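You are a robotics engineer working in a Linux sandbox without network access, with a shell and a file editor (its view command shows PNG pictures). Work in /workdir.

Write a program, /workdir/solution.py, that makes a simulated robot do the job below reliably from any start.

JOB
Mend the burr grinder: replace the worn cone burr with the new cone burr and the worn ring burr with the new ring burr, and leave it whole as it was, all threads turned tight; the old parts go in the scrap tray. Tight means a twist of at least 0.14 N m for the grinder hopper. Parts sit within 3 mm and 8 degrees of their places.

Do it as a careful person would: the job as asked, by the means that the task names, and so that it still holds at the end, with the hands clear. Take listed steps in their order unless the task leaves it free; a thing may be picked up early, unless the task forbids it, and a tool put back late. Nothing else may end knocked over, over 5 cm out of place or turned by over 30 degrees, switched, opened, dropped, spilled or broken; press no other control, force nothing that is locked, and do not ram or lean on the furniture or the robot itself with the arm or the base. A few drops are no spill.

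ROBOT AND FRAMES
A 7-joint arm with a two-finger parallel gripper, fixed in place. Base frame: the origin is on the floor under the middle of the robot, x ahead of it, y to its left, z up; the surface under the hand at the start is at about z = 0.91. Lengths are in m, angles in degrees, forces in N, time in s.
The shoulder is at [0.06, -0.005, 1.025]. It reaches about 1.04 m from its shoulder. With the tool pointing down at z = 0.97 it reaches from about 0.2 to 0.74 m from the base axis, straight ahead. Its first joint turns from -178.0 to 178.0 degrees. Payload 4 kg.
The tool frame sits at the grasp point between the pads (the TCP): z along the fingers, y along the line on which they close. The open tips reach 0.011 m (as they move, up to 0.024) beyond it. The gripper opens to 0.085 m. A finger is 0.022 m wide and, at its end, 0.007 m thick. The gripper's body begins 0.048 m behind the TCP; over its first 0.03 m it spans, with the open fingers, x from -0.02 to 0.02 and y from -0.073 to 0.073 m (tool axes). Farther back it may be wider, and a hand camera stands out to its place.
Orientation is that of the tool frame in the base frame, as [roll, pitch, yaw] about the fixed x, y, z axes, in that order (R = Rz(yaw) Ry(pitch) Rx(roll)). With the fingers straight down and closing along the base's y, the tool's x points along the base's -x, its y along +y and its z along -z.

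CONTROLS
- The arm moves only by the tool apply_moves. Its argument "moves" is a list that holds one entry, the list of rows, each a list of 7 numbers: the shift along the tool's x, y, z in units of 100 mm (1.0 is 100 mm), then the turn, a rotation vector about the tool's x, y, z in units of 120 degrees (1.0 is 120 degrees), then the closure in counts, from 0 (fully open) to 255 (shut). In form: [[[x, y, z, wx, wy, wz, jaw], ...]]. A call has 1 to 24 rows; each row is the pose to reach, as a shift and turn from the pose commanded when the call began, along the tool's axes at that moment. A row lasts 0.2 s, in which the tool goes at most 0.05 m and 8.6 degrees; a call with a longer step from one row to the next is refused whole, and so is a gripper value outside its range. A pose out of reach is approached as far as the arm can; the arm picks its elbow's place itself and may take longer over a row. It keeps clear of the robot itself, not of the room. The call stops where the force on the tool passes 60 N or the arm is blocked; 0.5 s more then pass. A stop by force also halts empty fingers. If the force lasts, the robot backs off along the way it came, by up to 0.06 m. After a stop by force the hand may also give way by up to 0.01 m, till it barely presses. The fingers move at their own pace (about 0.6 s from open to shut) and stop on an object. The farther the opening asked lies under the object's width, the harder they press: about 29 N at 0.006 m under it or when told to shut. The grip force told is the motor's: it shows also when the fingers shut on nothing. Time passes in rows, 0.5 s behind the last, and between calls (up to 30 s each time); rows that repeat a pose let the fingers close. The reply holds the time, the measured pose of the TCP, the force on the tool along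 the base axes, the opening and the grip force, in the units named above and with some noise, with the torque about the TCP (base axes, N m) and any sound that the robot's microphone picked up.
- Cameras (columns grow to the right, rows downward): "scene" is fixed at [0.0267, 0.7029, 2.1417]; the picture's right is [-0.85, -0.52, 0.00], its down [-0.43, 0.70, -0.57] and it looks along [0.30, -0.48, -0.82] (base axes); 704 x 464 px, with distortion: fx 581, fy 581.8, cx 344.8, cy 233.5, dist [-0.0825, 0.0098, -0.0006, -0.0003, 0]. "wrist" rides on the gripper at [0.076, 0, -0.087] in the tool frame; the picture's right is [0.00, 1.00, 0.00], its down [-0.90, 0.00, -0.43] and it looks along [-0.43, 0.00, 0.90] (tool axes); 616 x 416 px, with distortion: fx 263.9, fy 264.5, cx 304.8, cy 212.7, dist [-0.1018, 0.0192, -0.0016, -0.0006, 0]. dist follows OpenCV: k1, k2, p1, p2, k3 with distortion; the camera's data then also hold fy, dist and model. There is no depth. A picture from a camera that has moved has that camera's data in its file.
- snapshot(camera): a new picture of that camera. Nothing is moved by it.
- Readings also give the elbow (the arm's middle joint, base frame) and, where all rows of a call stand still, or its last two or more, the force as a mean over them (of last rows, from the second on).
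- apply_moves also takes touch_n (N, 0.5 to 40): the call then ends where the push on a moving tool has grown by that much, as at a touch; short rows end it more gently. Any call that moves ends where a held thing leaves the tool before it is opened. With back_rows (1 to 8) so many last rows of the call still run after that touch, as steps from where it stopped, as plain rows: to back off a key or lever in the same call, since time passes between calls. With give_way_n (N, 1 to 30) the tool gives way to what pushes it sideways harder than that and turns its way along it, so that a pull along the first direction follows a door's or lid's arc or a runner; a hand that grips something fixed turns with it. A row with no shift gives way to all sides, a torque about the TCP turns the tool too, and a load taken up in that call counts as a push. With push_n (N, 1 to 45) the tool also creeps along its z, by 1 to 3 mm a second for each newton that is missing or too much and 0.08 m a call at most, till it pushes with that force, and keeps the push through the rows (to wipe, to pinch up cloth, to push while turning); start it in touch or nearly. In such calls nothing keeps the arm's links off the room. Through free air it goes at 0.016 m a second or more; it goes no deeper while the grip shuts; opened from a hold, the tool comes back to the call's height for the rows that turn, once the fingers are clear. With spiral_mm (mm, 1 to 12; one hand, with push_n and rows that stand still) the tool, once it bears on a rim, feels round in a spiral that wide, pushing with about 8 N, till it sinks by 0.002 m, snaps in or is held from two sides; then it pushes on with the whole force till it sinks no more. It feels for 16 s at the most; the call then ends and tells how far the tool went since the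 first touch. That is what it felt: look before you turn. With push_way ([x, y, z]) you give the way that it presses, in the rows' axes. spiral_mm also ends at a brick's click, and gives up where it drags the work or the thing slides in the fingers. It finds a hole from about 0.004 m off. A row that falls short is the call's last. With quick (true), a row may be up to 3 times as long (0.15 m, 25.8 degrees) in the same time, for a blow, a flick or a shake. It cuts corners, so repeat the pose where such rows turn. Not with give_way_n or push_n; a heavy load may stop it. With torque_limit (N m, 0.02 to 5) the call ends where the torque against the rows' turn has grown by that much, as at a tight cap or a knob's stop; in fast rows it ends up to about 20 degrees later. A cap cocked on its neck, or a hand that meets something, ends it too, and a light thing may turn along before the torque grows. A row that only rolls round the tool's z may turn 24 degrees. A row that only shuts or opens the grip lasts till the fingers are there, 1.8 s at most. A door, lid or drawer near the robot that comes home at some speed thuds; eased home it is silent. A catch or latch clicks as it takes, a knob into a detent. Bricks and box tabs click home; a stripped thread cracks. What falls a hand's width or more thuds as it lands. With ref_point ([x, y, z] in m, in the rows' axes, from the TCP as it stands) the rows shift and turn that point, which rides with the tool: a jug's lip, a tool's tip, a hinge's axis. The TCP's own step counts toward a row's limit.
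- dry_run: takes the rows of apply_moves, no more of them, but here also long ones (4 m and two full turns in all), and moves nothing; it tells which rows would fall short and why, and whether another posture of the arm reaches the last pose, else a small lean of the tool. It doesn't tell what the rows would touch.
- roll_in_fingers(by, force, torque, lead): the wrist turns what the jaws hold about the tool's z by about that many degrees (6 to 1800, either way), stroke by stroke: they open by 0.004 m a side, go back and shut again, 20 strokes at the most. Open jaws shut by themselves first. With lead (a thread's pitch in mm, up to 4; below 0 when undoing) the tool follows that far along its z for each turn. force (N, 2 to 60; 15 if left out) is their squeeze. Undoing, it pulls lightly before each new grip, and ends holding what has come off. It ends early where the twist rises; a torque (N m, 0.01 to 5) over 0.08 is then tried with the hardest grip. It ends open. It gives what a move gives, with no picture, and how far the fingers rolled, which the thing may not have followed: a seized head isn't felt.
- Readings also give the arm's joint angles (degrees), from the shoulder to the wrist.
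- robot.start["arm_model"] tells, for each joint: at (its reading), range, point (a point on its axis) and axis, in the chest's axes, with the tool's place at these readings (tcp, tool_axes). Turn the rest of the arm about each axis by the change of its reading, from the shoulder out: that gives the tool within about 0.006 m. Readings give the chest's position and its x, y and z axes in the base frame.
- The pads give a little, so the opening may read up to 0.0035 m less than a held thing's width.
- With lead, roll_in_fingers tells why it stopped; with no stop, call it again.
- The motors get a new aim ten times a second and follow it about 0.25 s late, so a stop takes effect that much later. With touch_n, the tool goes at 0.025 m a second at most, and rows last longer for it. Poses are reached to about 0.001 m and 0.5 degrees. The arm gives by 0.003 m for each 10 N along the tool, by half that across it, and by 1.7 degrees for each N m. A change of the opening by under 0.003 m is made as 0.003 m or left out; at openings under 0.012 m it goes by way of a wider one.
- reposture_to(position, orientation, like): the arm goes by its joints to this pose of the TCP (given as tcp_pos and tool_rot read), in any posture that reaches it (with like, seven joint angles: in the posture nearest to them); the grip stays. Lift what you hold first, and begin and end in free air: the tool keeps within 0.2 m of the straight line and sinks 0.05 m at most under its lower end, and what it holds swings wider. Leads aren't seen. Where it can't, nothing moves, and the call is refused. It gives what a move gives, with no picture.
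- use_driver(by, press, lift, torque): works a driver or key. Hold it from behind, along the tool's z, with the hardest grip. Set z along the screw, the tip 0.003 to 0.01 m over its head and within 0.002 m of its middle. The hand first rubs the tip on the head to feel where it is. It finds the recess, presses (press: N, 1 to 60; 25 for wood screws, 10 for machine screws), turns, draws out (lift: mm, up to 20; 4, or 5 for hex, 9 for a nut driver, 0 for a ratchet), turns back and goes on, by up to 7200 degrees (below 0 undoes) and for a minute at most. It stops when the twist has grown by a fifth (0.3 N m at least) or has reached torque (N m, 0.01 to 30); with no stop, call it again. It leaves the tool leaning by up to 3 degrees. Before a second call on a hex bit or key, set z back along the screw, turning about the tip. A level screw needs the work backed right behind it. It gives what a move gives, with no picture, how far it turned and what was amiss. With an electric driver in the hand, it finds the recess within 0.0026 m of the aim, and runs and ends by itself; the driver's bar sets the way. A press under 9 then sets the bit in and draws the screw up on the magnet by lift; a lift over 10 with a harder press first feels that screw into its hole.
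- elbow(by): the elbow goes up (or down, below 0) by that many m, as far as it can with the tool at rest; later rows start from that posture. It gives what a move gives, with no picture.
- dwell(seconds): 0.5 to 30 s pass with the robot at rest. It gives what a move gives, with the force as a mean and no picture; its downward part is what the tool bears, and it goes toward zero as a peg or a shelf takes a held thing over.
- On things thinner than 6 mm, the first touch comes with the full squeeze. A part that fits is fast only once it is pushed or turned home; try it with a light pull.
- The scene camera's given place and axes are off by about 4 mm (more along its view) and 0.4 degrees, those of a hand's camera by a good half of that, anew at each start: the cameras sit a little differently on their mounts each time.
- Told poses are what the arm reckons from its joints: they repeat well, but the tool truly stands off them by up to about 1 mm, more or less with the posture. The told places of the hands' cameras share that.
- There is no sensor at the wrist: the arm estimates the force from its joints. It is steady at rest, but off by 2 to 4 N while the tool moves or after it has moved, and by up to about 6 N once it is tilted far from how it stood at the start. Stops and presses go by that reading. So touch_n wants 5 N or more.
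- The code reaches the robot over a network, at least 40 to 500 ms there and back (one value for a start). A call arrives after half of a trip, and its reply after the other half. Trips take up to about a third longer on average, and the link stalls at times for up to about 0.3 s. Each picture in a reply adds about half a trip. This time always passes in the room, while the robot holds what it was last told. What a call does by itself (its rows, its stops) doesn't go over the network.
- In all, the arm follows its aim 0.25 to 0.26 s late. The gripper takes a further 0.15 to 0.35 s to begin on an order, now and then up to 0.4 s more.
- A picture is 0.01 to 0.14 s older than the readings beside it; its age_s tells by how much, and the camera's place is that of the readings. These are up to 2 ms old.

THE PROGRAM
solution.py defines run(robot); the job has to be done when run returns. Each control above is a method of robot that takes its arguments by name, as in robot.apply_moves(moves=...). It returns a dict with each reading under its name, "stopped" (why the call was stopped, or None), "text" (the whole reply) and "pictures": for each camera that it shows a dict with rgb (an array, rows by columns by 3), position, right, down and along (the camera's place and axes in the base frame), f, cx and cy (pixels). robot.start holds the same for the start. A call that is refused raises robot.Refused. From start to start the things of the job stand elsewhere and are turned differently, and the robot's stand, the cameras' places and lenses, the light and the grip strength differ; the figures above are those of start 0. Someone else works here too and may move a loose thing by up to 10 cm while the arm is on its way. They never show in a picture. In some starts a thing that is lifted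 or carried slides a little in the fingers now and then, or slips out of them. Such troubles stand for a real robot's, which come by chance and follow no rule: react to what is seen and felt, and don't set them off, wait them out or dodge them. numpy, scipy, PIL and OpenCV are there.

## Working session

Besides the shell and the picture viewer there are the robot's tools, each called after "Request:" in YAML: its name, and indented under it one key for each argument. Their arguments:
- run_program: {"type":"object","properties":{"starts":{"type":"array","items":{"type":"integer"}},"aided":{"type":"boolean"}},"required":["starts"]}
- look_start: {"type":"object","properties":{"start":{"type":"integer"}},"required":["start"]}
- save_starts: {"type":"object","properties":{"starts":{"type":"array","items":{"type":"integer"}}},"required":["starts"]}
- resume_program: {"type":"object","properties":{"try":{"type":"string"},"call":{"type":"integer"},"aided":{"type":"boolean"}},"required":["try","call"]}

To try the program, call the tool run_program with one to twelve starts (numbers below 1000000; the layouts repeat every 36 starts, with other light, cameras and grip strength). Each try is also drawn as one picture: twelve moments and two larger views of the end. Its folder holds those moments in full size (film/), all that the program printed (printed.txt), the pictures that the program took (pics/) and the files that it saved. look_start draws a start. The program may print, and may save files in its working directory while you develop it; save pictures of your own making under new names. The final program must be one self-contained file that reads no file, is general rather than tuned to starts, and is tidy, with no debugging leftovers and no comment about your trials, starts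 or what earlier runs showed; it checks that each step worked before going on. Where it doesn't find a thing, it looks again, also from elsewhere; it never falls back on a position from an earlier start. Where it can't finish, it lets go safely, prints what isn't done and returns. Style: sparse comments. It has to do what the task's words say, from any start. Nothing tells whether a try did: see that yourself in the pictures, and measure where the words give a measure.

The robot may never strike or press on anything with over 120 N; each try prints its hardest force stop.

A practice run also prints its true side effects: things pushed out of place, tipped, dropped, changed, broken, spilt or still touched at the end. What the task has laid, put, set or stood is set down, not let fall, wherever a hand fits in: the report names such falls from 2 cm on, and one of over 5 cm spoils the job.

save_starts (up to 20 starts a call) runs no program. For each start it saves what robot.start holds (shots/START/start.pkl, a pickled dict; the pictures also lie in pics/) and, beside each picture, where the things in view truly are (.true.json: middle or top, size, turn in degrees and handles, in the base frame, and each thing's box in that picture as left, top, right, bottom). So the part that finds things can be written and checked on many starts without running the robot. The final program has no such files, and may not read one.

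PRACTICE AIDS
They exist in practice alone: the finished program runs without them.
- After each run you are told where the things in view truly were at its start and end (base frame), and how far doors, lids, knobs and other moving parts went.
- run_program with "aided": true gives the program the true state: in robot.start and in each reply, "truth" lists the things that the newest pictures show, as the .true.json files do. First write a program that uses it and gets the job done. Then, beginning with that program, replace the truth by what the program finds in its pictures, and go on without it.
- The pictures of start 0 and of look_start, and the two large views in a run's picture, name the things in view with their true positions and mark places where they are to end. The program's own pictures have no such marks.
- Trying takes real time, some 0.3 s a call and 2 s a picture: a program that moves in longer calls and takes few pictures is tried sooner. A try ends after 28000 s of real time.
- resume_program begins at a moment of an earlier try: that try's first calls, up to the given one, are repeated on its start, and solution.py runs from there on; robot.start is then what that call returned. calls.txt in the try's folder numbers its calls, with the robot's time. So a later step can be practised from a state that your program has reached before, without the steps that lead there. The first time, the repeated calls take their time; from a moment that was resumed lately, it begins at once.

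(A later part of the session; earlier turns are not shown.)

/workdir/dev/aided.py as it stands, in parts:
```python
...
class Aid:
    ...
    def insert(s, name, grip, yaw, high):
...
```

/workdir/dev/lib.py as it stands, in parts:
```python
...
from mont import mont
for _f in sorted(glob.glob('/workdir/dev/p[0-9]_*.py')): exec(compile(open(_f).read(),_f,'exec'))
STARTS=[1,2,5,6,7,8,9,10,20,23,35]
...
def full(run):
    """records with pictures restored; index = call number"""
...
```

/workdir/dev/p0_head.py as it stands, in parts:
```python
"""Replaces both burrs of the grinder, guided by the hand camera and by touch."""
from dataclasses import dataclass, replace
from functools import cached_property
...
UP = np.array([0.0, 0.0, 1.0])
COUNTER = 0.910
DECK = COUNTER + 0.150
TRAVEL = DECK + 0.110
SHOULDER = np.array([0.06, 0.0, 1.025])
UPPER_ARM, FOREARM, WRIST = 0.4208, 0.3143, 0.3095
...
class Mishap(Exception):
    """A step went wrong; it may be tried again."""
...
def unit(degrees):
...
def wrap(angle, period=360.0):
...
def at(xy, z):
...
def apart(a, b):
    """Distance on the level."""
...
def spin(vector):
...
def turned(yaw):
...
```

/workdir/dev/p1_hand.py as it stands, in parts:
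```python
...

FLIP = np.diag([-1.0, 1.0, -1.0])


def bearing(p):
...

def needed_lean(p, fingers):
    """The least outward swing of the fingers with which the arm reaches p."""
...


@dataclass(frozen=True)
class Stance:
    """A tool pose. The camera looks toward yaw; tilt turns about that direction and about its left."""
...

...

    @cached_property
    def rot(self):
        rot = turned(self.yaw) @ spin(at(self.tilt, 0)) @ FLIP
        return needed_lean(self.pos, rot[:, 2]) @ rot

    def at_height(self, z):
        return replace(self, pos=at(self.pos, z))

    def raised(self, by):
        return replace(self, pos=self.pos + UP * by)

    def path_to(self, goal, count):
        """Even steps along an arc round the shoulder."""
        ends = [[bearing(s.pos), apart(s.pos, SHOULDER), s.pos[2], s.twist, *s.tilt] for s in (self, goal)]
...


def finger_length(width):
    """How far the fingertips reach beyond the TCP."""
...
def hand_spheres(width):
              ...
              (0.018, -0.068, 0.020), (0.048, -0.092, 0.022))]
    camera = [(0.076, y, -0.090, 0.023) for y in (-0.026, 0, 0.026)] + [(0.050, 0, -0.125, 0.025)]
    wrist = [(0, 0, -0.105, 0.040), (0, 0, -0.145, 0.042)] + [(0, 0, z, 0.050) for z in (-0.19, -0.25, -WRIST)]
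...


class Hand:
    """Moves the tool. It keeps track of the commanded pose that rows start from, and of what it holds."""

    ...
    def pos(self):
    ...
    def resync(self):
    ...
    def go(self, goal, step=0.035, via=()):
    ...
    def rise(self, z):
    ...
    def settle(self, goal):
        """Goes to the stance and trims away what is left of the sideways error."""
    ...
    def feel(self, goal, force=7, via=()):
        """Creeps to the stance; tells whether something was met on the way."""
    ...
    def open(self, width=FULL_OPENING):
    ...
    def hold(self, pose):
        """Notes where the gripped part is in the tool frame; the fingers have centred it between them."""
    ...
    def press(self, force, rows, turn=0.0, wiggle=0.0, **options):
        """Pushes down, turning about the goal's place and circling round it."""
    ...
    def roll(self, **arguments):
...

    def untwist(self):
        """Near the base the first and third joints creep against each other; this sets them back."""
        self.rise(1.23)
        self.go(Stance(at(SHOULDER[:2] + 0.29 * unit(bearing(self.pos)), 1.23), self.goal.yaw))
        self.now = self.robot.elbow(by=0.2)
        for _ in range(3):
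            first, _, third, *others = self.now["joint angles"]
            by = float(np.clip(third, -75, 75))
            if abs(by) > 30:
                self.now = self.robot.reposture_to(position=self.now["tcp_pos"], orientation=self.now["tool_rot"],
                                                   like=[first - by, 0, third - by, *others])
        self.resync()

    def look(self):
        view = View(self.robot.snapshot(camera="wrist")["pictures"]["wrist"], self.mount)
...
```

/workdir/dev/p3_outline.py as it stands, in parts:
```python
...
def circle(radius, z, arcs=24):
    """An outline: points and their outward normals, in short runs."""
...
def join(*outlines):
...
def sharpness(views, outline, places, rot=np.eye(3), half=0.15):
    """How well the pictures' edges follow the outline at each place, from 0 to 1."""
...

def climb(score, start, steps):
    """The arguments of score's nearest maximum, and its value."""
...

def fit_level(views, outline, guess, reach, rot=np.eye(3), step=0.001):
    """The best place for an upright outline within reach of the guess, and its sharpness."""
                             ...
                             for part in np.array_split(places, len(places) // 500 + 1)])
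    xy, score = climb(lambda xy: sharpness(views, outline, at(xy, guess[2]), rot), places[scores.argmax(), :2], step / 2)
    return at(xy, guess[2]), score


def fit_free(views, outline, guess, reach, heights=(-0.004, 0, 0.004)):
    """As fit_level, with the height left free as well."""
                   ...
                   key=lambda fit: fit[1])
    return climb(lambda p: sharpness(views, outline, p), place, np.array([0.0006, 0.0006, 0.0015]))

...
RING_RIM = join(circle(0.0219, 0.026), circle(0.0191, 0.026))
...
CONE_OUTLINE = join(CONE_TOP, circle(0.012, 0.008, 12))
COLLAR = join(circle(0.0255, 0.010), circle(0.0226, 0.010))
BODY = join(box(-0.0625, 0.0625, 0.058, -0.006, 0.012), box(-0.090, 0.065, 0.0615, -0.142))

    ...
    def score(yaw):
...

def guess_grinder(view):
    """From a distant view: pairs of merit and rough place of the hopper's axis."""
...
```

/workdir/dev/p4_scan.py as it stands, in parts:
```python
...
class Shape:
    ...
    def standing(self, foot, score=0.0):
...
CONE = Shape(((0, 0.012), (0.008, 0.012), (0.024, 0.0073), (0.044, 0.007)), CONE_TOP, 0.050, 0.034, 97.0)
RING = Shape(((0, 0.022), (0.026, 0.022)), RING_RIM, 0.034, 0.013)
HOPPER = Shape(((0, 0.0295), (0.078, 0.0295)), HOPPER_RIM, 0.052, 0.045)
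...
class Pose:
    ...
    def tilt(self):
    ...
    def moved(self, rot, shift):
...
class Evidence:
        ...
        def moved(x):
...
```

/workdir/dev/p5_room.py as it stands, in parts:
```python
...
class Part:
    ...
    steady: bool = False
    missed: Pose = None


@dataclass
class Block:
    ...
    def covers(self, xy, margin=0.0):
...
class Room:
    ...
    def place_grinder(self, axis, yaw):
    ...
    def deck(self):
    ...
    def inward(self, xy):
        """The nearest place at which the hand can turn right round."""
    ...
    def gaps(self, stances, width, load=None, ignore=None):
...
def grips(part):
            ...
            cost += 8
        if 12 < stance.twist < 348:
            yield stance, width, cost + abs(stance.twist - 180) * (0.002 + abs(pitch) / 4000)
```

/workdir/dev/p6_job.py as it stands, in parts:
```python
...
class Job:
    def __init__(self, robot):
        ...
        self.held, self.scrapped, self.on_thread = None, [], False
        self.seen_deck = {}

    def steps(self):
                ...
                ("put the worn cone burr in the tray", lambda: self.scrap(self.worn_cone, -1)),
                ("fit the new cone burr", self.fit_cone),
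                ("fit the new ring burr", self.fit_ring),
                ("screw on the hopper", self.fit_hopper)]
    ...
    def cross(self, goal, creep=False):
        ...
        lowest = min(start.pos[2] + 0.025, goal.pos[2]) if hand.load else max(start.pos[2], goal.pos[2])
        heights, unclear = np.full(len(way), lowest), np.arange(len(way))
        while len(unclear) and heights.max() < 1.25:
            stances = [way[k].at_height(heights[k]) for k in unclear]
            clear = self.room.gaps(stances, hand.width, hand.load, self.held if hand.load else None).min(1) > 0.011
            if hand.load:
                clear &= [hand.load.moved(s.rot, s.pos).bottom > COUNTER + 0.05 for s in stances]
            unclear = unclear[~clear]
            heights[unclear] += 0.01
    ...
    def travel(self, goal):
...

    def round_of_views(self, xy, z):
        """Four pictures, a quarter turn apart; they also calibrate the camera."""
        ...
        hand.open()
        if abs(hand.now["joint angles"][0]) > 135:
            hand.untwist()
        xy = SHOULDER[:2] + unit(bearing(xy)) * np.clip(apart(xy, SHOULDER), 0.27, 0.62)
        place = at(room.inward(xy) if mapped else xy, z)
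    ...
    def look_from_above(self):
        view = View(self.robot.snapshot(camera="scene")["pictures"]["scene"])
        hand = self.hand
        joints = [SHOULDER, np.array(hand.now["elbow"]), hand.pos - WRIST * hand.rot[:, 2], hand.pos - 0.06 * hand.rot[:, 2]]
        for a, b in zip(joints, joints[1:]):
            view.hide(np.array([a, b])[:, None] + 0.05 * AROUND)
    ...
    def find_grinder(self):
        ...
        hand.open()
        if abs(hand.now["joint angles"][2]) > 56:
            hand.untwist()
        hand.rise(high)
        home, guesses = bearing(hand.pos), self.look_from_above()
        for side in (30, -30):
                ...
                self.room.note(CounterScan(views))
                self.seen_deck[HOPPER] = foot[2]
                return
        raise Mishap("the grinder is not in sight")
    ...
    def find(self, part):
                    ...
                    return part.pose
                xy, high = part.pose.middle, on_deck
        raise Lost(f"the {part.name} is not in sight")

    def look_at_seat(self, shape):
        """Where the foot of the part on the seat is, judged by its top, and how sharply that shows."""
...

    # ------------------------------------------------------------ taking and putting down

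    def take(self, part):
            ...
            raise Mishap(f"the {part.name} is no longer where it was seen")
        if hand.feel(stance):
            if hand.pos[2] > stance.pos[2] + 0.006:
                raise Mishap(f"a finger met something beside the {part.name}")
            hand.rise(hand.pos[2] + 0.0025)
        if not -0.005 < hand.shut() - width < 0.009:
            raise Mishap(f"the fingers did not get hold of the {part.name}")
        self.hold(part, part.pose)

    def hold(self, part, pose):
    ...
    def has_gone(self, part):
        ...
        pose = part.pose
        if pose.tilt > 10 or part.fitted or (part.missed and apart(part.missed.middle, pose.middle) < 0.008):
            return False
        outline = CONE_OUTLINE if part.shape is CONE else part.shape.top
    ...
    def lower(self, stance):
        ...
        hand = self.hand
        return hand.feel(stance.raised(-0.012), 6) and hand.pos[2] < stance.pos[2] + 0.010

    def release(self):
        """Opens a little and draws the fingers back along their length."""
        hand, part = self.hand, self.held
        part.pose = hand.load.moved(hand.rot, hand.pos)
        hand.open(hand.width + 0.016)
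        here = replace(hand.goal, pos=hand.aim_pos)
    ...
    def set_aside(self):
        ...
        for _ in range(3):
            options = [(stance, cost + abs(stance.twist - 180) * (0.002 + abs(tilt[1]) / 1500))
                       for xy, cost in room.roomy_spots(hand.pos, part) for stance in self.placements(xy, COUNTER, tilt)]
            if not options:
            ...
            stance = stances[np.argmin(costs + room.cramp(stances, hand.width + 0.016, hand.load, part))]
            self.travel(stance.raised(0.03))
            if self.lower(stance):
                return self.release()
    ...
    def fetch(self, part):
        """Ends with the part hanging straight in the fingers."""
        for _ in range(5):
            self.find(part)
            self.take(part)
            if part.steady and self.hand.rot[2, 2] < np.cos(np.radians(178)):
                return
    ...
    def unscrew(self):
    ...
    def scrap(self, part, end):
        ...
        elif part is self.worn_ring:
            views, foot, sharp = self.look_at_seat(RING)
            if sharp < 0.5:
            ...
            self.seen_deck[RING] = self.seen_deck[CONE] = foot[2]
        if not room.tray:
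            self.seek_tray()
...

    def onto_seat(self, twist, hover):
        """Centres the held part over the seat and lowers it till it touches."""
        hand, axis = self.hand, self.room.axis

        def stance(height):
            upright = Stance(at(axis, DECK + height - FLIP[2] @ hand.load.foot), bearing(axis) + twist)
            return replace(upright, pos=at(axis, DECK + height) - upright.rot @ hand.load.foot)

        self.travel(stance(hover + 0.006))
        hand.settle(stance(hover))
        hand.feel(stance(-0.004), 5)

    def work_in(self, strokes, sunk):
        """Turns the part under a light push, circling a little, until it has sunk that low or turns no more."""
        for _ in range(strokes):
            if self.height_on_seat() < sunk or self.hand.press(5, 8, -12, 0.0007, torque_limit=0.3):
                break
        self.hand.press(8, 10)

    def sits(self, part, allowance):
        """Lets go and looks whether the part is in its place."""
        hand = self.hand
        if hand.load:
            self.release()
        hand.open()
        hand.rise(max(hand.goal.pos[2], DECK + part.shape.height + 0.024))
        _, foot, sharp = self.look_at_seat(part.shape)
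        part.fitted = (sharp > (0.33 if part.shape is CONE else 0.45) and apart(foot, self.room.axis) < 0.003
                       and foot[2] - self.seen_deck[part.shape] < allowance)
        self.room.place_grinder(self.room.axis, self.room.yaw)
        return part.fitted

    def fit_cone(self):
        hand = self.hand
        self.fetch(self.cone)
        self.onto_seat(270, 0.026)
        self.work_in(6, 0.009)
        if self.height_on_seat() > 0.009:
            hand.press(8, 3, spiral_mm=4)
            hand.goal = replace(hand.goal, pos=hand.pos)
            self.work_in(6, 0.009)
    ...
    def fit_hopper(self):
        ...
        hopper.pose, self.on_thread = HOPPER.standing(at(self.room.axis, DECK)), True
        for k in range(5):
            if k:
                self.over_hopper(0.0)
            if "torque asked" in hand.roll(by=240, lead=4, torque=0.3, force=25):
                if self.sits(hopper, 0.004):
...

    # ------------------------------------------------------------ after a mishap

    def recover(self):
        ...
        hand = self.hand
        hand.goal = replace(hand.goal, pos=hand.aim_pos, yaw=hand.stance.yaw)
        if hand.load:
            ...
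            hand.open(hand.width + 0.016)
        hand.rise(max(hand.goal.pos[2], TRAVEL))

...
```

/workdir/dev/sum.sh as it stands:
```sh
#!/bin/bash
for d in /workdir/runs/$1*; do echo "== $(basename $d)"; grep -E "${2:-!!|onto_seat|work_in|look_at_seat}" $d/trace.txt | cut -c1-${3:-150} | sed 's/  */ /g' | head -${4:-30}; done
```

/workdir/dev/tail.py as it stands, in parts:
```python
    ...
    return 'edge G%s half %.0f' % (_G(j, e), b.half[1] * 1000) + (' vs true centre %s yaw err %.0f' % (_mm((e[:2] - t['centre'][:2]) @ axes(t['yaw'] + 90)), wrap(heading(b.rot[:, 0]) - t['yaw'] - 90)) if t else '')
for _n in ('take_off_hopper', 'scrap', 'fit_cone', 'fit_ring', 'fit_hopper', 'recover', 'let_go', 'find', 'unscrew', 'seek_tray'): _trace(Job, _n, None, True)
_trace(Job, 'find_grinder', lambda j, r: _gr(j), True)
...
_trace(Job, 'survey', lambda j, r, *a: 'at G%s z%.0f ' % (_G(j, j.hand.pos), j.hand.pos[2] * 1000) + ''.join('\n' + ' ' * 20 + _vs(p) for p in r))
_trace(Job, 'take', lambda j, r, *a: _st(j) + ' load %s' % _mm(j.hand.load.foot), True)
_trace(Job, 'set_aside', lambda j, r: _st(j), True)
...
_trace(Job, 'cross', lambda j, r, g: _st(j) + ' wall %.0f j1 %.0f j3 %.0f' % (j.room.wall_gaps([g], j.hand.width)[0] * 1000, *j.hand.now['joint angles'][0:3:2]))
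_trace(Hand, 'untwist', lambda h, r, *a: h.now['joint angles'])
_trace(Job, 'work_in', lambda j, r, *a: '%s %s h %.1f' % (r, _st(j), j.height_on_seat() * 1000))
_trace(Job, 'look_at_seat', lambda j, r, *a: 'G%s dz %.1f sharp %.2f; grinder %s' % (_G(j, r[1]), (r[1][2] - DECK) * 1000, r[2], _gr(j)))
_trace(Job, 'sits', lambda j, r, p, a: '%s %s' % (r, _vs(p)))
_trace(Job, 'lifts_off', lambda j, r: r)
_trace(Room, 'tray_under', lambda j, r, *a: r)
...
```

```bash
cd /workdir && mkdir -p dev/bak1 && cp dev/p[0-9]_*.py dev/tail.py dev/bak1/ && cat > /tmp/ed.py <<'E'
import re
def sub(f, a, b, n=1):
    s = open(f).read()
    assert s.count(a) >= 1, (f, a[:60])
    assert n == 0 or s.count(a) == n, (f, s.count(a), a[:60])
    open(f, 'w').write(s.replace(a, b))
def between(f, a, b, new):
    s = open(f).read(); i = s.index(a); j = s.index(b, i + 1) if b else len(s)
    open(f, 'w').write(s[:i] + new + s[j:])
P0,P1,P2,P3,P4,P5,P6=['/workdir/dev/'+n for n in 'p0_head.py p1_hand.py p2_view.py p3_outline.py p4_scan.py p5_room.py p6_job.py'.split()]
TAIL='/workdir/dev/tail.py'
E
cat > /tmp/e1.py <<'E'
exec(open('/tmp/ed.py').read())
between(P1, 'def needed_lean', '@dataclass(frozen=True)', '''def outward_swing(p, degrees):
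    return Rotation.from_rotvec(np.multiply.outer(degrees, at(unit(bearing(p) - 90), 0)), degrees=True)


def needed_lean(p, fingers):
    """The least swing of the fingers, outward or inward, with which the arm reaches p."""
    fingers = outward_swing(p, SWINGS).apply(fingers)
    wrist = p - WRIST * fingers - SHOULDER
    span = np.linalg.norm(wrist, axis=1)
    corner = np.arccos(np.clip((FOREARM**2 + span**2 - UPPER_ARM**2) / (2 * FOREARM * span), -1, 1))
    slope = np.arcsin(wrist[:, 2] / span) - corner
    outward = (wrist * fingers)[:, :2].sum(1) / np.hypot(wrist[:, 0], wrist[:, 1])
    bend = np.degrees(np.arccos(np.clip(outward * np.cos(slope) + fingers[:, 2] * np.sin(slope), -1, 1)))
    fits = (span > 0.27) & (span < UPPER_ARM + FOREARM - 0.008) & (bend < 115) & (wrist[:, :2] @ unit(bearing(p)) > 0.1)
    return SWINGS[np.argmax(fits)]


''')
sub(P1, 'FLIP = np.diag([-1.0, 1.0, -1.0])\n', 'FLIP = np.diag([-1.0, 1.0, -1.0])\nSWINGS = np.array(sorted(np.arange(-45, 60, 0.25), key=abs))\n')
between(P1, '    @cached_property\n    def rot', '    def at_height', '''    @cached_property
    def wanted_rot(self):
        return turned(self.yaw) @ spin(at(self.tilt, 0)) @ FLIP

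    @cached_property
    def lean(self):
        return needed_lean(self.pos, self.wanted_rot[:, 2])

    @cached_property
    def rot(self):
        return outward_swing(self.pos, self.lean).as_matrix() @ self.wanted_rot

''')
between(P1, '    camera = [', 'class Hand', '''    camera = [(0.080, 0, -0.096, 0.023), (0.052, 0, -0.116, 0.016)] + [(0.056, y, -0.150, 0.02) for y in (-0.032, 0, 0.032)]
    plug = [(-0.042, y, -0.097, 0.021) for y in (-0.008, 0.008)]
    wrist = [(0, 0, -0.105, 0.040), (0, 0, -0.145, 0.042)] + [(0, 0, z, 0.050) for z in (-0.19, -0.25, -WRIST)]
    return np.array(tips + links + camera + plug + wrist)


''')
between(P1, '    def untwist', '    def look', '''    def lift_elbow(self):
        self.now = self.robot.elbow(by=0.2)
        self.resync()

''')
# bounded climbs
between(P3, 'def climb', 'def fit_level', '''def climb(score, start, steps, reach=100):
    """The arguments of score's nearest maximum, at most so many steps from the start, and its value."""
    start = np.asarray(start, float)
    zero = np.zeros(len(start))
    best = minimize(lambda x: -score(start + x * steps), zero, method="Nelder-Mead", bounds=[(-reach, reach)] * len(start),
                    options={"initial_simplex": np.vstack([zero, np.eye(len(start))]), "xatol": 0.03, "fatol": 1e-3})
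    return start + best.x * steps, -best.fun


''')
sub(P3, "    xy, score = climb(lambda xy: sharpness(views, outline, at(xy, guess[2]), rot), places[scores.argmax(), :2], step / 2)\n",
 "    xy, score = climb(lambda xy: sharpness(views, outline, at(xy, guess[2]), rot), places[scores.argmax(), :2],\n                      step / 2, 6)\n")
sub(P3, "np.array([0.0006, 0.0006, 0.0015]))", "np.array([0.0006, 0.0006, 0.0015]), 6)")
sub(P3, "COLLAR = join(circle(0.0255, 0.010), circle(0.0226, 0.010))\n", "")
sub(P3, "def guess_grinder", '''def fit_body(views, xy, yaw):
    """Place and yaw of the grinder's outline; they repeat well, but are not centred exactly on the seat."""
    place, _ = fit_level(views, BODY, at(xy, DECK), 0.03, turned(yaw), 0.002)
    best, _ = climb(lambda p: sharpness(views, BODY, p[:3], turned(p[3])), [*place, yaw],
                    np.array([0.0006, 0.0006, 0.0015, 1.0]), 8)
    return best[:2], best[3]


def guess_grinder''')
sub(P5, "from dataclasses", "from dataclasses", 0) if False else None
sub(P0, "from dataclasses import dataclass, replace", "from dataclasses import dataclass, field, replace")
sub(P5, "    missed: Pose = None\n", "    missed: Pose = None\n    failed_grips: list = field(default_factory=list)\n")
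sub(P5, '''        if 12 < stance.twist < 348:
            yield stance, width, cost + abs(stance.twist - 180) * (0.002 + abs(pitch) / 4000)''',
'''        cost += 12 * sum(apart(old.pos, stance.pos) < 0.02 and abs(wrap(old.yaw - stance.yaw)) < 35
                         and old.tilt == stance.tilt for old in part.failed_grips)
        if 12 < stance.twist < 348:
            yield stance, width, cost + abs(stance.lean) / 3 + abs(stance.twist - 180) * (0.002 + abs(pitch) / 4000)''')

sub(P6, "        self.seen_deck = {}\n", "        self.body, self.seat_in_doubt = None, False\n")
sub(P6, "                self.seen_deck[HOPPER] = foot[2]\n", "")
sub(P6, '''        heights, unclear = np.full(len(way), lowest), np.arange(len(way))
''', '''        heights, unclear = np.full(len(way), lowest), np.arange(len(way))
        load = hand.load and hand.load.moved(np.eye(3), UP * 0.007)  # it may have slid down in the fingers
''')
sub(P6, '''            clear = self.room.gaps(stances, hand.width, hand.load, self.held if hand.load else None).min(1) > 0.011
            if hand.load:
                clear &= [hand.load.moved(s.rot, s.pos).bottom > COUNTER + 0.05 for s in stances]
''', '''            clear = self.room.gaps(stances, hand.width, load, self.held).min(1) > 0.011
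            if load:
                clear &= [load.moved(s.rot, s.pos).bottom > COUNTER + 0.043 for s in stances]
''')
sub(P6, '''    def round_of_views(self, xy, z):''', '''    def untwist(self):
        """Near the base the first and third joints creep against each other; a raised elbow sets them back."""
        hand, room = self.hand, self.room
        hand.rise(1.21)
        for reach in (0.2, 0.42) if hand.now["joint angles"][1] < 0 else (0.42,):
            xy = SHOULDER[:2] + reach * unit(bearing(hand.pos))
            if room.walls is None:
                hand.go(Stance(at(xy, 1.21), bearing(xy) + 180))
            else:
                xy = room.inward(xy)
                self.travel(Stance(at(xy, 1.21), bearing(xy) + 180))
            hand.lift_elbow()

    def round_of_views(self, xy, z):''')
sub(P6, '''        if abs(hand.now["joint angles"][0]) > 135:
            hand.untwist()
''', '''        first, _, third = np.abs(hand.now["joint angles"][:3])
        if first > 115 or third > 85:
            self.untwist()
''')
sub(P6, '''        if abs(hand.now["joint angles"][2]) > 56:
            hand.untwist()
        hand.rise(high)
''', '''        self.untwist()
''')
sub(P6, '''                xy, high = part.pose.middle, on_deck
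        raise Lost''', '''                xy, high = part.pose.middle, on_deck
            if k == 0 and apart(xy, room.axis) < 0.04 and self.feel_for(part) is not None:
                return part.pose
        raise Lost''')
between(P6, '    def look_at_seat', '    # ------------------------------------------------------------ taking and putting down', '''    def centre_seat(self):
        """The rim of the worn ring burr gives the seat's axis most exactly."""
        room = self.room
        views = self.round_of_views(room.axis, DECK + 0.068)
        foot, sharp = fit_free(views, RING_RIM, at(room.axis, DECK), 0.012)
        if sharp < 0.5:
            raise Mishap("the worn ring burr is not on its seat")
        room.place_grinder(foot, room.yaw)
        self.body = fit_body(views, room.axis, room.yaw)[0]

    def follow_grinder(self):
        """Looks whether the grinder has been pushed since the seat was measured."""
        room = self.room
        body, yaw = fit_body(self.round_of_views(room.axis, DECK + 0.068), room.axis, room.yaw)
        if apart(body, self.body) > 0.0015:
            room.place_grinder(room.axis + body - self.body, yaw)
            self.body = body

    def feel_for(self, part):
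        """With the fingertips on the part's top: how far it stands over its place on the seat, if it is there."""
        hand, shape = self.hand, part.shape
        width = 0.0 if shape is CONE else shape.width - 0.010
        level = DECK + shape.height + finger_length(width)
        over = Stance(at(self.room.axis, level + 0.03), bearing(self.room.axis) + np.clip(hand.goal.twist, 45, 315))
        self.travel(over)
        hand.open(width)
        for _ in range(2):
            touched, height = hand.feel(over.at_height(level - 0.007), 6), hand.pos[2] - level
            if height < 0.003:
                break
        hand.rise(over.pos[2])
        if not touched or not -0.003 < height < 0.013:
            return None
        part.pose, part.steady = shape.standing(at(self.room.axis, DECK + height)), True
        return height

''')
sub(P6, '''        if hand.feel(stance):
            if hand.pos[2] > stance.pos[2] + 0.006:
                raise Mishap(f"a finger met something beside the {part.name}")
''', '''        part.failed_grips.append(stance)
        if hand.feel(stance):
            if hand.pos[2] > stance.pos[2] + 0.006:
                raise Mishap(f"the hand met something beside the {part.name}")
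''')
sub(P6, '''        self.hold(part, part.pose)
''', '''        part.failed_grips.pop()
        self.hold(part, part.pose)
''')
sub(P6, "        if pose.tilt > 10 or part.fitted or (part.missed and apart(part.missed.middle, pose.middle) < 0.008):\n",
 "        on_seat = apart(pose.foot, self.room.axis) < 0.003\n        if pose.tilt > 10 or on_seat or (part.missed and apart(part.missed.middle, pose.middle) < 0.008):\n")
sub(P6, "and hand.pos[2] < stance.pos[2] + 0.010", "and hand.pos[2] < stance.pos[2] + 0.017")
sub(P6, '''        hand, part = self.hand, self.held
        part.pose = hand.load.moved(hand.rot, hand.pos)
''', '''        hand = self.hand
        self.held.pose, self.held = hand.load.moved(hand.rot, hand.pos), None
''')
sub(P6, "            options = [(stance, cost + abs(stance.twist - 180) * (0.002 + abs(tilt[1]) / 1500))\n",
 "            options = [(stance, cost + 3 * abs(stance.lean) + abs(stance.twist - 180) * (0.002 + abs(tilt[1]) / 3000))\n")
sub(P6, "            self.travel(stance.raised(0.03))\n", "            self.travel(stance.raised(0.035))\n")
between(P6, "            views, foot, sharp = self.look_at_seat(RING)", "        if not room.tray:", "            self.centre_seat()\n")
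between(P6, '    def onto_seat', '    # ------------------------------------------------------------ after a mishap', '''    def onto_seat(self, twist, hover):
        """Centres the held part over the seat and lowers it till it touches."""
        hand, axis = self.hand, self.room.axis

        def stance(height):
            upright = Stance(at(axis, DECK + height - FLIP[2] @ hand.load.foot), bearing(axis) + twist)
            return replace(upright, pos=at(axis, DECK + height) - upright.rot @ hand.load.foot)

        self.travel(stance(hover + 0.006))
        hand.settle(stance(hover))
        hand.feel(stance(-0.004), 5)

    def work_in(self, sweep, sunk):
        """Turns the part under a light push, circling a little, until it has sunk that low or turns no more."""
        hand, blocked = self.hand, np.inf
        last = hand.goal.yaw - sweep
        for _ in range(sweep // 6):
            if self.height_on_seat() < sunk or hand.goal.yaw < last:
                break
            if hand.press(5, 8, -12, 0.0007, torque_limit=0.3):
                if blocked - hand.goal.yaw < 4:
                    break
                blocked = hand.goal.yaw
                hand.press(6, 6, 2)
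        hand.press(8, 10)

    def feel_round(self):
        self.hand.press(8, 3, spiral_mm=4)
        self.hand.goal = replace(self.hand.goal, pos=self.hand.pos)

    def insert_cone(self):
        self.onto_seat(270, 0.034)
        self.work_in(70, 0.009)
        if self.height_on_seat() > 0.009:
            self.feel_round()
            self.work_in(70, 0.009)
        if self.height_on_seat() > 0.014:
            raise Mishap("the new cone burr does not find its shaft")
        # The hexagon has play: turn against one side of it, then back to the middle.
        self.hand.press(5, 10, -28)
        self.hand.press(5, 5, 11)

    def insert_ring(self):
        self.onto_seat(290, 0.026)
        self.work_in(200, self.height_on_seat() - 0.003)
        if self.height_on_seat() > 0.023:
            raise Mishap("the new ring burr does not find its slots")

    def sits(self, part):
        """Feels whether the part is down in its place."""
        height = self.feel_for(part)
        if height is None:
            raise Mishap(f"the {part.name} is not on the seat")
        part.fitted = height < 0.003
        self.seat_in_doubt = not part.fitted
        return part.fitted

    def fetch_for_seat(self, part):
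        if self.seat_in_doubt:
            self.follow_grinder()
        self.fetch(part)
        self.seat_in_doubt = True

    def fit_burr(self, part, insert):
        self.fetch_for_seat(part)
        for _ in range(3):
            insert()
            self.release()
            if self.sits(part):
                return
            self.take(part)
        raise Mishap(f"the {part.name} does not go down into its place")

    def fit_hopper(self):
        hand, hopper = self.hand, self.hopper
        if self.on_thread:
            self.unscrew()
            self.on_thread = False
            self.set_aside()
        self.fetch_for_seat(hopper)
        self.onto_seat(180, 0.042)
        if self.height_on_seat() > 0.011:
            self.feel_round()
        if self.height_on_seat() > 0.02:
            raise Mishap("the hopper does not find its thread")
        hopper.pose, self.on_thread, self.held = HOPPER.standing(at(self.room.axis, DECK)), True, None
        for _ in range(5):
            hand.open()
            self.over_hopper(0.0) if _ else None
            if "torque asked" in hand.roll(by=240, lead=4, torque=0.3, force=25):
                if self.sits(hopper):
                    return
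                break
        raise Mishap("the hopper does not come tight")

''')
sub(P6, '''        for _ in range(5):
            hand.open()
            self.over_hopper(0.0) if _ else None
''', '''        for k in range(5):
            if k:
                self.over_hopper(0.0)
''')
sub(P6, '''("fit the new cone burr", self.fit_cone),''', '''("fit the new cone burr", lambda: self.fit_burr(self.cone, self.insert_cone)),''')
sub(P6, '''("fit the new ring burr", self.fit_ring),''', '''("fit the new ring burr", lambda: self.fit_burr(self.ring, self.insert_ring)),''')
between(P6, "        hand.goal = replace(hand.goal, pos=hand.aim_pos, yaw=hand.stance.yaw)", "        hand.rise(max(hand.goal.pos[2], TRAVEL))", '''        hand.goal = hand.stance
        if hand.load:
            self.set_aside()
        elif self.held:
            level = DECK if self.room.deck.covers(hand.pos) else COUNTER
            self.held.pose, self.held = self.held.shape.standing(at(hand.pos, level)), None
        if hand.jaw == 255:
            hand.open(hand.width + 0.016)
''')
# tracing
sub(TAIL, "'fit_cone', 'fit_ring', ", "'fit_burr', ")
sub(TAIL, "_trace(Hand, 'untwist', lambda h, r, *a: h.now['joint angles'])", "_trace(Hand, 'lift_elbow', lambda h, r, *a: h.now['joint angles'])")
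between(TAIL, "_trace(Job, 'look_at_seat'", "_trace(Job, 'lifts_off'", '''_trace(Job, 'centre_seat', lambda j, r: _gr(j))
_trace(Job, 'follow_grinder', lambda j, r: _gr(j))
_trace(Job, 'feel_for', lambda j, r, p: '%s %s' % (r if r is None else round(r * 1000, 1), (j.hand.look() if 'truth' in j.robot.start else 0, _vs(p))[1]))
''')
sub(TAIL, "_trace(Job, 'take', lambda j, r, *a: _st(j)", "_trace(Job, 'take', lambda j, r, *a: _st(j) + ' lean %.1f' % j.hand.goal.lean")
E
python /tmp/e1.py && sed -i "s/!!|onto_seat|work_in|look_at_seat/!!|onto_seat|work_in|feel_for/" dev/sum.sh && dev/build.sh && grep -n "def cross" -A26 dev/p6_job.py
```

```text
1702 solution.py
28:    def cross(self, goal, creep=False):
29-        """Up and across to over the stance; a load is carried no higher than the things on the way make it."""
30-        hand, start = self.hand, self.hand.goal
31-        count = int(max(apart(start.pos, goal.pos) / 0.03, abs(goal.yaw - start.yaw) / 7.5)) + 1
32-        way = [start] + start.path_to(goal, 3 * count)
33-        lowest = min(start.pos[2] + 0.025, goal.pos[2]) if hand.load else max(start.pos[2], goal.pos[2])
34-        heights, unclear = np.full(len(way), lowest), np.arange(len(way))
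35-        load = hand.load and hand.load.moved(np.eye(3), UP * 0.007)  # it may have slid down in the fingers
36-        while len(unclear) and heights.max() < 1.25:
37-            stances = [way[k].at_height(heights[k]) for k in unclear]
38-            clear = self.room.gaps(stances, hand.width, load, self.held).min(1) > 0.011
39-            if load:
40-                clear &= [load.moved(s.rot, s.pos).bottom > COUNTER + 0.043 for s in stances]
41-            unclear = unclear[~clear]
42-            heights[unclear] += 0.01
43-        heights[[0, -1]] = np.maximum(heights[[0, -1]], [start.pos[2], goal.pos[2]])
44-        via = [way[k].at_height(min(heights[:k + 4].max(), heights[max(k - 3, 0):].max()))
45-               for k in range(0, len(way), 3)]
46-        if via[0].pos[2] > start.pos[2] + 0.001:
47-            hand.go(via[0], 0.025)
48-        if not creep:
49-            hand.go(via[-1], via=via[1:-1])
50-        elif hand.feel(via[-1], 12, via[1:-1]):
51-            raise Mishap("the hand met something on its way")
52-
53-    def travel(self, goal):
54-        """Near a possible wall the hand turns where it has room and creeps the rest; it also creeps when low."""
```

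Request:
run_program:
  starts: [9,15]
  aided: true

```text
start 9: the program ran to its end; ended at 449 s after 209 calls; force stops 0; side effects: none; picture: runs/021_start9/film.png
truly, at the start (base frame, m): new cone burr middle [0.468, -0.282, 0.932], turned 80.0 degrees; new ring burr middle [0.273, -0.164, 0.923], turned 165.0 degrees; grinder hopper middle [0.283, -0.354, 1.099], turned -135.0 degrees; worn cone burr middle [0.283, -0.354, 1.082], turned -135.0 degrees; worn ring burr middle [0.283, -0.354, 1.073], turned -135.0 degrees; scrap tray top [0.165, -0.471, 0.914], turned -133.0 degrees; spares pad middle [0.375, -0.163, 0.912], turned -135.0 degrees; burr grinder middle [0.274, -0.345, 0.994], turned -135.0 degrees
truly, at the end (base frame, m): new cone burr middle [0.283, -0.353, 1.082], turned 106.0 degrees; new ring burr middle [0.283, -0.354, 1.073], turned -137.0 degrees; grinder hopper middle [0.283, -0.354, 1.099], turned 167.0 degrees; worn cone burr middle [0.144, -0.494, 0.936], turned -37.0 degrees; worn ring burr middle [0.185, -0.448, 0.927], turned 168.0 degrees; scrap tray top [0.165, -0.471, 0.914], turned -133.0 degrees; burr grinder middle [0.274, -0.345, 0.994], turned -135.0 degrees; grinder leaflet middle [0.333, -0.573, 1.043], turned -138.0 degrees; scrap tray middle [0.165, -0.471, 0.924], turned -133.0 degrees; spares pad middle [0.375, -0.163, 0.912], turned -135.0 degrees
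truly, parts that move: tap spout turns from 0 (shut) to 60 (open) degrees: 0 at the start, 0 to 0 on the way, 0 at the end; tap lever turns from 0 (shut) to 40 (open) degrees: 0 at the start, 0 to 0 on the way, 0 at the end
The grinder is mended.
209 calls

start 15: the program ran to its end; ended at 473 s after 207 calls; force stops 0; side effects: none; picture: runs/021_start15/film.png
truly, at the start (base frame, m): new cone burr middle [0.297, 0.366, 0.932], turned -167.0 degrees; new ring burr middle [0.222, 0.275, 0.923], turned 50.0 degrees; grinder hopper middle [0.424, 0.354, 1.099], turned -45.0 degrees; scrap tray top [0.455, 0.151, 0.914], turned -36.0 degrees; scrap tray middle [0.455, 0.151, 0.924], turned -36.0 degrees; burr grinder middle [0.415, 0.345, 0.994], turned -45.0 degrees; grinder leaflet middle [0.552, 0.504, 1.043], turned -42.0 degrees
truly, at the end (base frame, m): new cone burr middle [0.424, 0.354, 1.082], turned 15.0 degrees; new ring burr middle [0.424, 0.354, 1.073], turned 134.0 degrees; grinder hopper middle [0.424, 0.354, 1.099], turned -102.0 degrees; worn cone burr middle [0.482, 0.133, 0.936], turned 53.0 degrees; worn ring burr middle [0.431, 0.17, 0.927], turned -120.0 degrees; scrap tray top [0.455, 0.151, 0.914], turned -36.0 degrees; burr grinder middle [0.415, 0.345, 0.994], turned -45.0 degrees; grinder leaflet middle [0.552, 0.504, 1.043], turned -42.0 degrees; scrap tray middle [0.455, 0.151, 0.924], turned -36.0 degrees; spares pad middle [0.233, 0.445, 0.912], turned -45.0 degrees
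truly, parts that move: sink unit cupboard door turns from 0 (shut) to 94 (open) degrees: 0 at the start, 0 to 0 on the way, 0 at the end
The grinder is mended.
207 calls
```

```bash
cd /workdir && dev/sum.sh 021 '!!|onto_seat|work_in|feel_for|lift_elbow|take:|centre_seat' 170 40; grep -h "cross" runs/021_start9/trace.txt | awk '{printf "%s/%s ", $(NF-2), $NF}'
```

```text
== 021_start15
 4 8.1 lift_elbow: [11.5, 16.4, 2.5, 56.7, -0.9, 106.9, 1.2]
 59 168.4 centre_seat: [423.9, 353.6] yaw 46.5 err [0.1, -0.2] 1.5
 64 179.4 take: G[0.1, 0.1] z1093.9 twist 176 tilt [0, 0] w43.7 lean 0.0 load [-0.1, -0.0, 33.9]
 76 199.8 take: G[0.1, -0.2] z1110.8 twist 176 tilt [0, 0] w14.0 lean 0.0 load [0.1, 0.0, 50.8]
 109 266.7 take: G[-79.8, 101.9] z959.7 twist 63 tilt [0, 0] w14.0 lean 0.0 load [0.1, 0.0, 49.7]
 116 278.9 onto_seat: G[-0.3, -0.4] z1125.6 twist 270 tilt [0.0, 0.0] w14.0 h 15.9 true: off [0.2, 0.2] h 16.0 tilt 0 yaw 27.0
 118 284.1 work_in: None G[-0.3, -0.1] z1109.5 twist 258 tilt [0.0, 0.0] w14.0 h -0.2
 128 298.0 feel_for: -0.9 new cone burr [423.9, 353.6, 1081.1] tilt 0>0 sc 0.00 steady err [-0.1, -0.4, -0.9] true tilt 0 yaw 15.0
 145 331.8 take: G[-196.6, 92.7] z944.0 twist 180 tilt [0, 0] w43.0 lean 0.0 load [0.4, 0.0, 34.0]
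 151 340.1 onto_seat: G[-0.1, -0.2] z1111.8 twist 290 tilt [0.0, 0.0] w43.0 h 17.8 true: off [0.2, 0.2] h 10.0 tilt 0 yaw 143.0
 154 348.0 work_in: None G[0.0, 0.0] z1101.5 twist 281 tilt [0.0, 0.0] w43.0 h 7.5
 162 357.4 feel_for: -0.1 new ring burr [423.9, 353.6, 1072.9] tilt 0>0 sc 0.00 steady err [-0.1, -0.4, -0.1] true tilt 0 yaw 134.0
 179 386.9 take: G[23.5, -145.2] z962.1 twist 161 tilt [0, 0] w58.4 lean 0.0 load [0.2, -0.1, 52.1]
 188 397.8 onto_seat: G[-0.4, 0.1] z1118.3 twist 180 tilt [0.0, 0.0] w58.4 h 6.2 true: off [0.2, 0.2] h 6.0 tilt 0 yaw 77.0
 207 473.2 feel_for: -1.0 hopper [423.9, 353.6, 1098.0] tilt 0>0 sc 0.00 steady err [-0.1, -0.4, -1.0] true tilt 0 yaw -102.0
== 021_start9
 4 9.4 lift_elbow: [0.3, -13.9, -4.7, 87.9, -1.0, 105.9, 2.7]
 6 12.2 lift_elbow: [3.7, 16.6, -6.6, 56.7, 1.9, 106.7, -1.5]
 68 172.7 centre_seat: [282.9, -353.5] yaw 314.4 err [0.0, 0.3] -0.6
 73 182.9 take: G[-0.7, -0.0] z1093.8 twist 178 tilt [0, 0] w43.5 lean 0.0 load [0.6, 0.0, 33.8]
 85 201.1 take: G[0.1, -0.4] z1110.2 twist 178 tilt [0, 0] w13.9 lean 0.0 load [-0.1, -0.0, 50.2]
 108 244.3 take: G[79.7, 182.1] z960.2 twist 185 tilt [0, 0] w13.9 lean 0.0 load [-0.6, -0.1, 50.2]
 114 251.9 onto_seat: G[0.3, 0.7] z1126.3 twist 270 tilt [0.0, 0.0] w13.9 h 16.1 true: off [0.2, -0.2] h 16.0 tilt 0 yaw 142.0
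 119 263.3 work_in: None G[0.9, 0.3] z1114.0 twist 222 tilt [0.0, 0.0] w13.9 h 3.8
 129 275.8 feel_for: -0.2 new cone burr [282.9, -353.5, 1081.8] tilt 0>0 sc 0.00 steady err [-0.1, -0.5, -0.2] true tilt 0 yaw 106.0
 146 309.2 take: G[-141.4, 125.5] z944.3 twist 178 tilt [0, 0] w44.1 lean 0.0 load [-0.2, 0.0, 34.3]
 155 319.6 onto_seat: G[0.5, 0.4] z1104.3 twist 290 tilt [0.0, 0.0] w44.1 h 10.0 true: off [0.2, -0.2] h 10.0 tilt 0 yaw -102.0
 159 328.7 work_in: None G[0.1, -0.2] z1093.9 twist 254 tilt [0.0, 0.0] w44.1 h -0.4
 167 337.9 feel_for: 0.0 new ring burr [282.9, -353.5, 1073.0] tilt 0>0 sc 0.00 steady err [-0.1, 0.5, 0.0] true tilt 0 yaw -137.0
 184 366.3 take: G[-176.8, -130.3] z963.0 twist 179 tilt [0, 0] w58.9 lean 0.0 load [0.0, -0.0, 53.0]
 190 374.6 onto_seat: G[-0.0, 0.0] z1119.8 twist 180 tilt [0.0, 0.0] w58.9 h 6.8 true: off [0.2, -0.2] h 6.0 tilt 0 yaw -14.0
 209 448.4 feel_for: -0.4 hopper [282.9, -353.5, 1098.6] tilt 0>0 sc 0.00 steady err [-0.1, 0.5, -0.4] true tilt 0 yaw 167.0
-55/55 -44/-17 -56/2 -66/25 -42/23 -55/4 -63/16 -53/6 -85/-8 -48/-25 -33/3 -62/-5 -54/6 -45/-6 -54/-14 -69/-16 -64/-9 -87/3 -74/15 -61/-4 -41/26 
```

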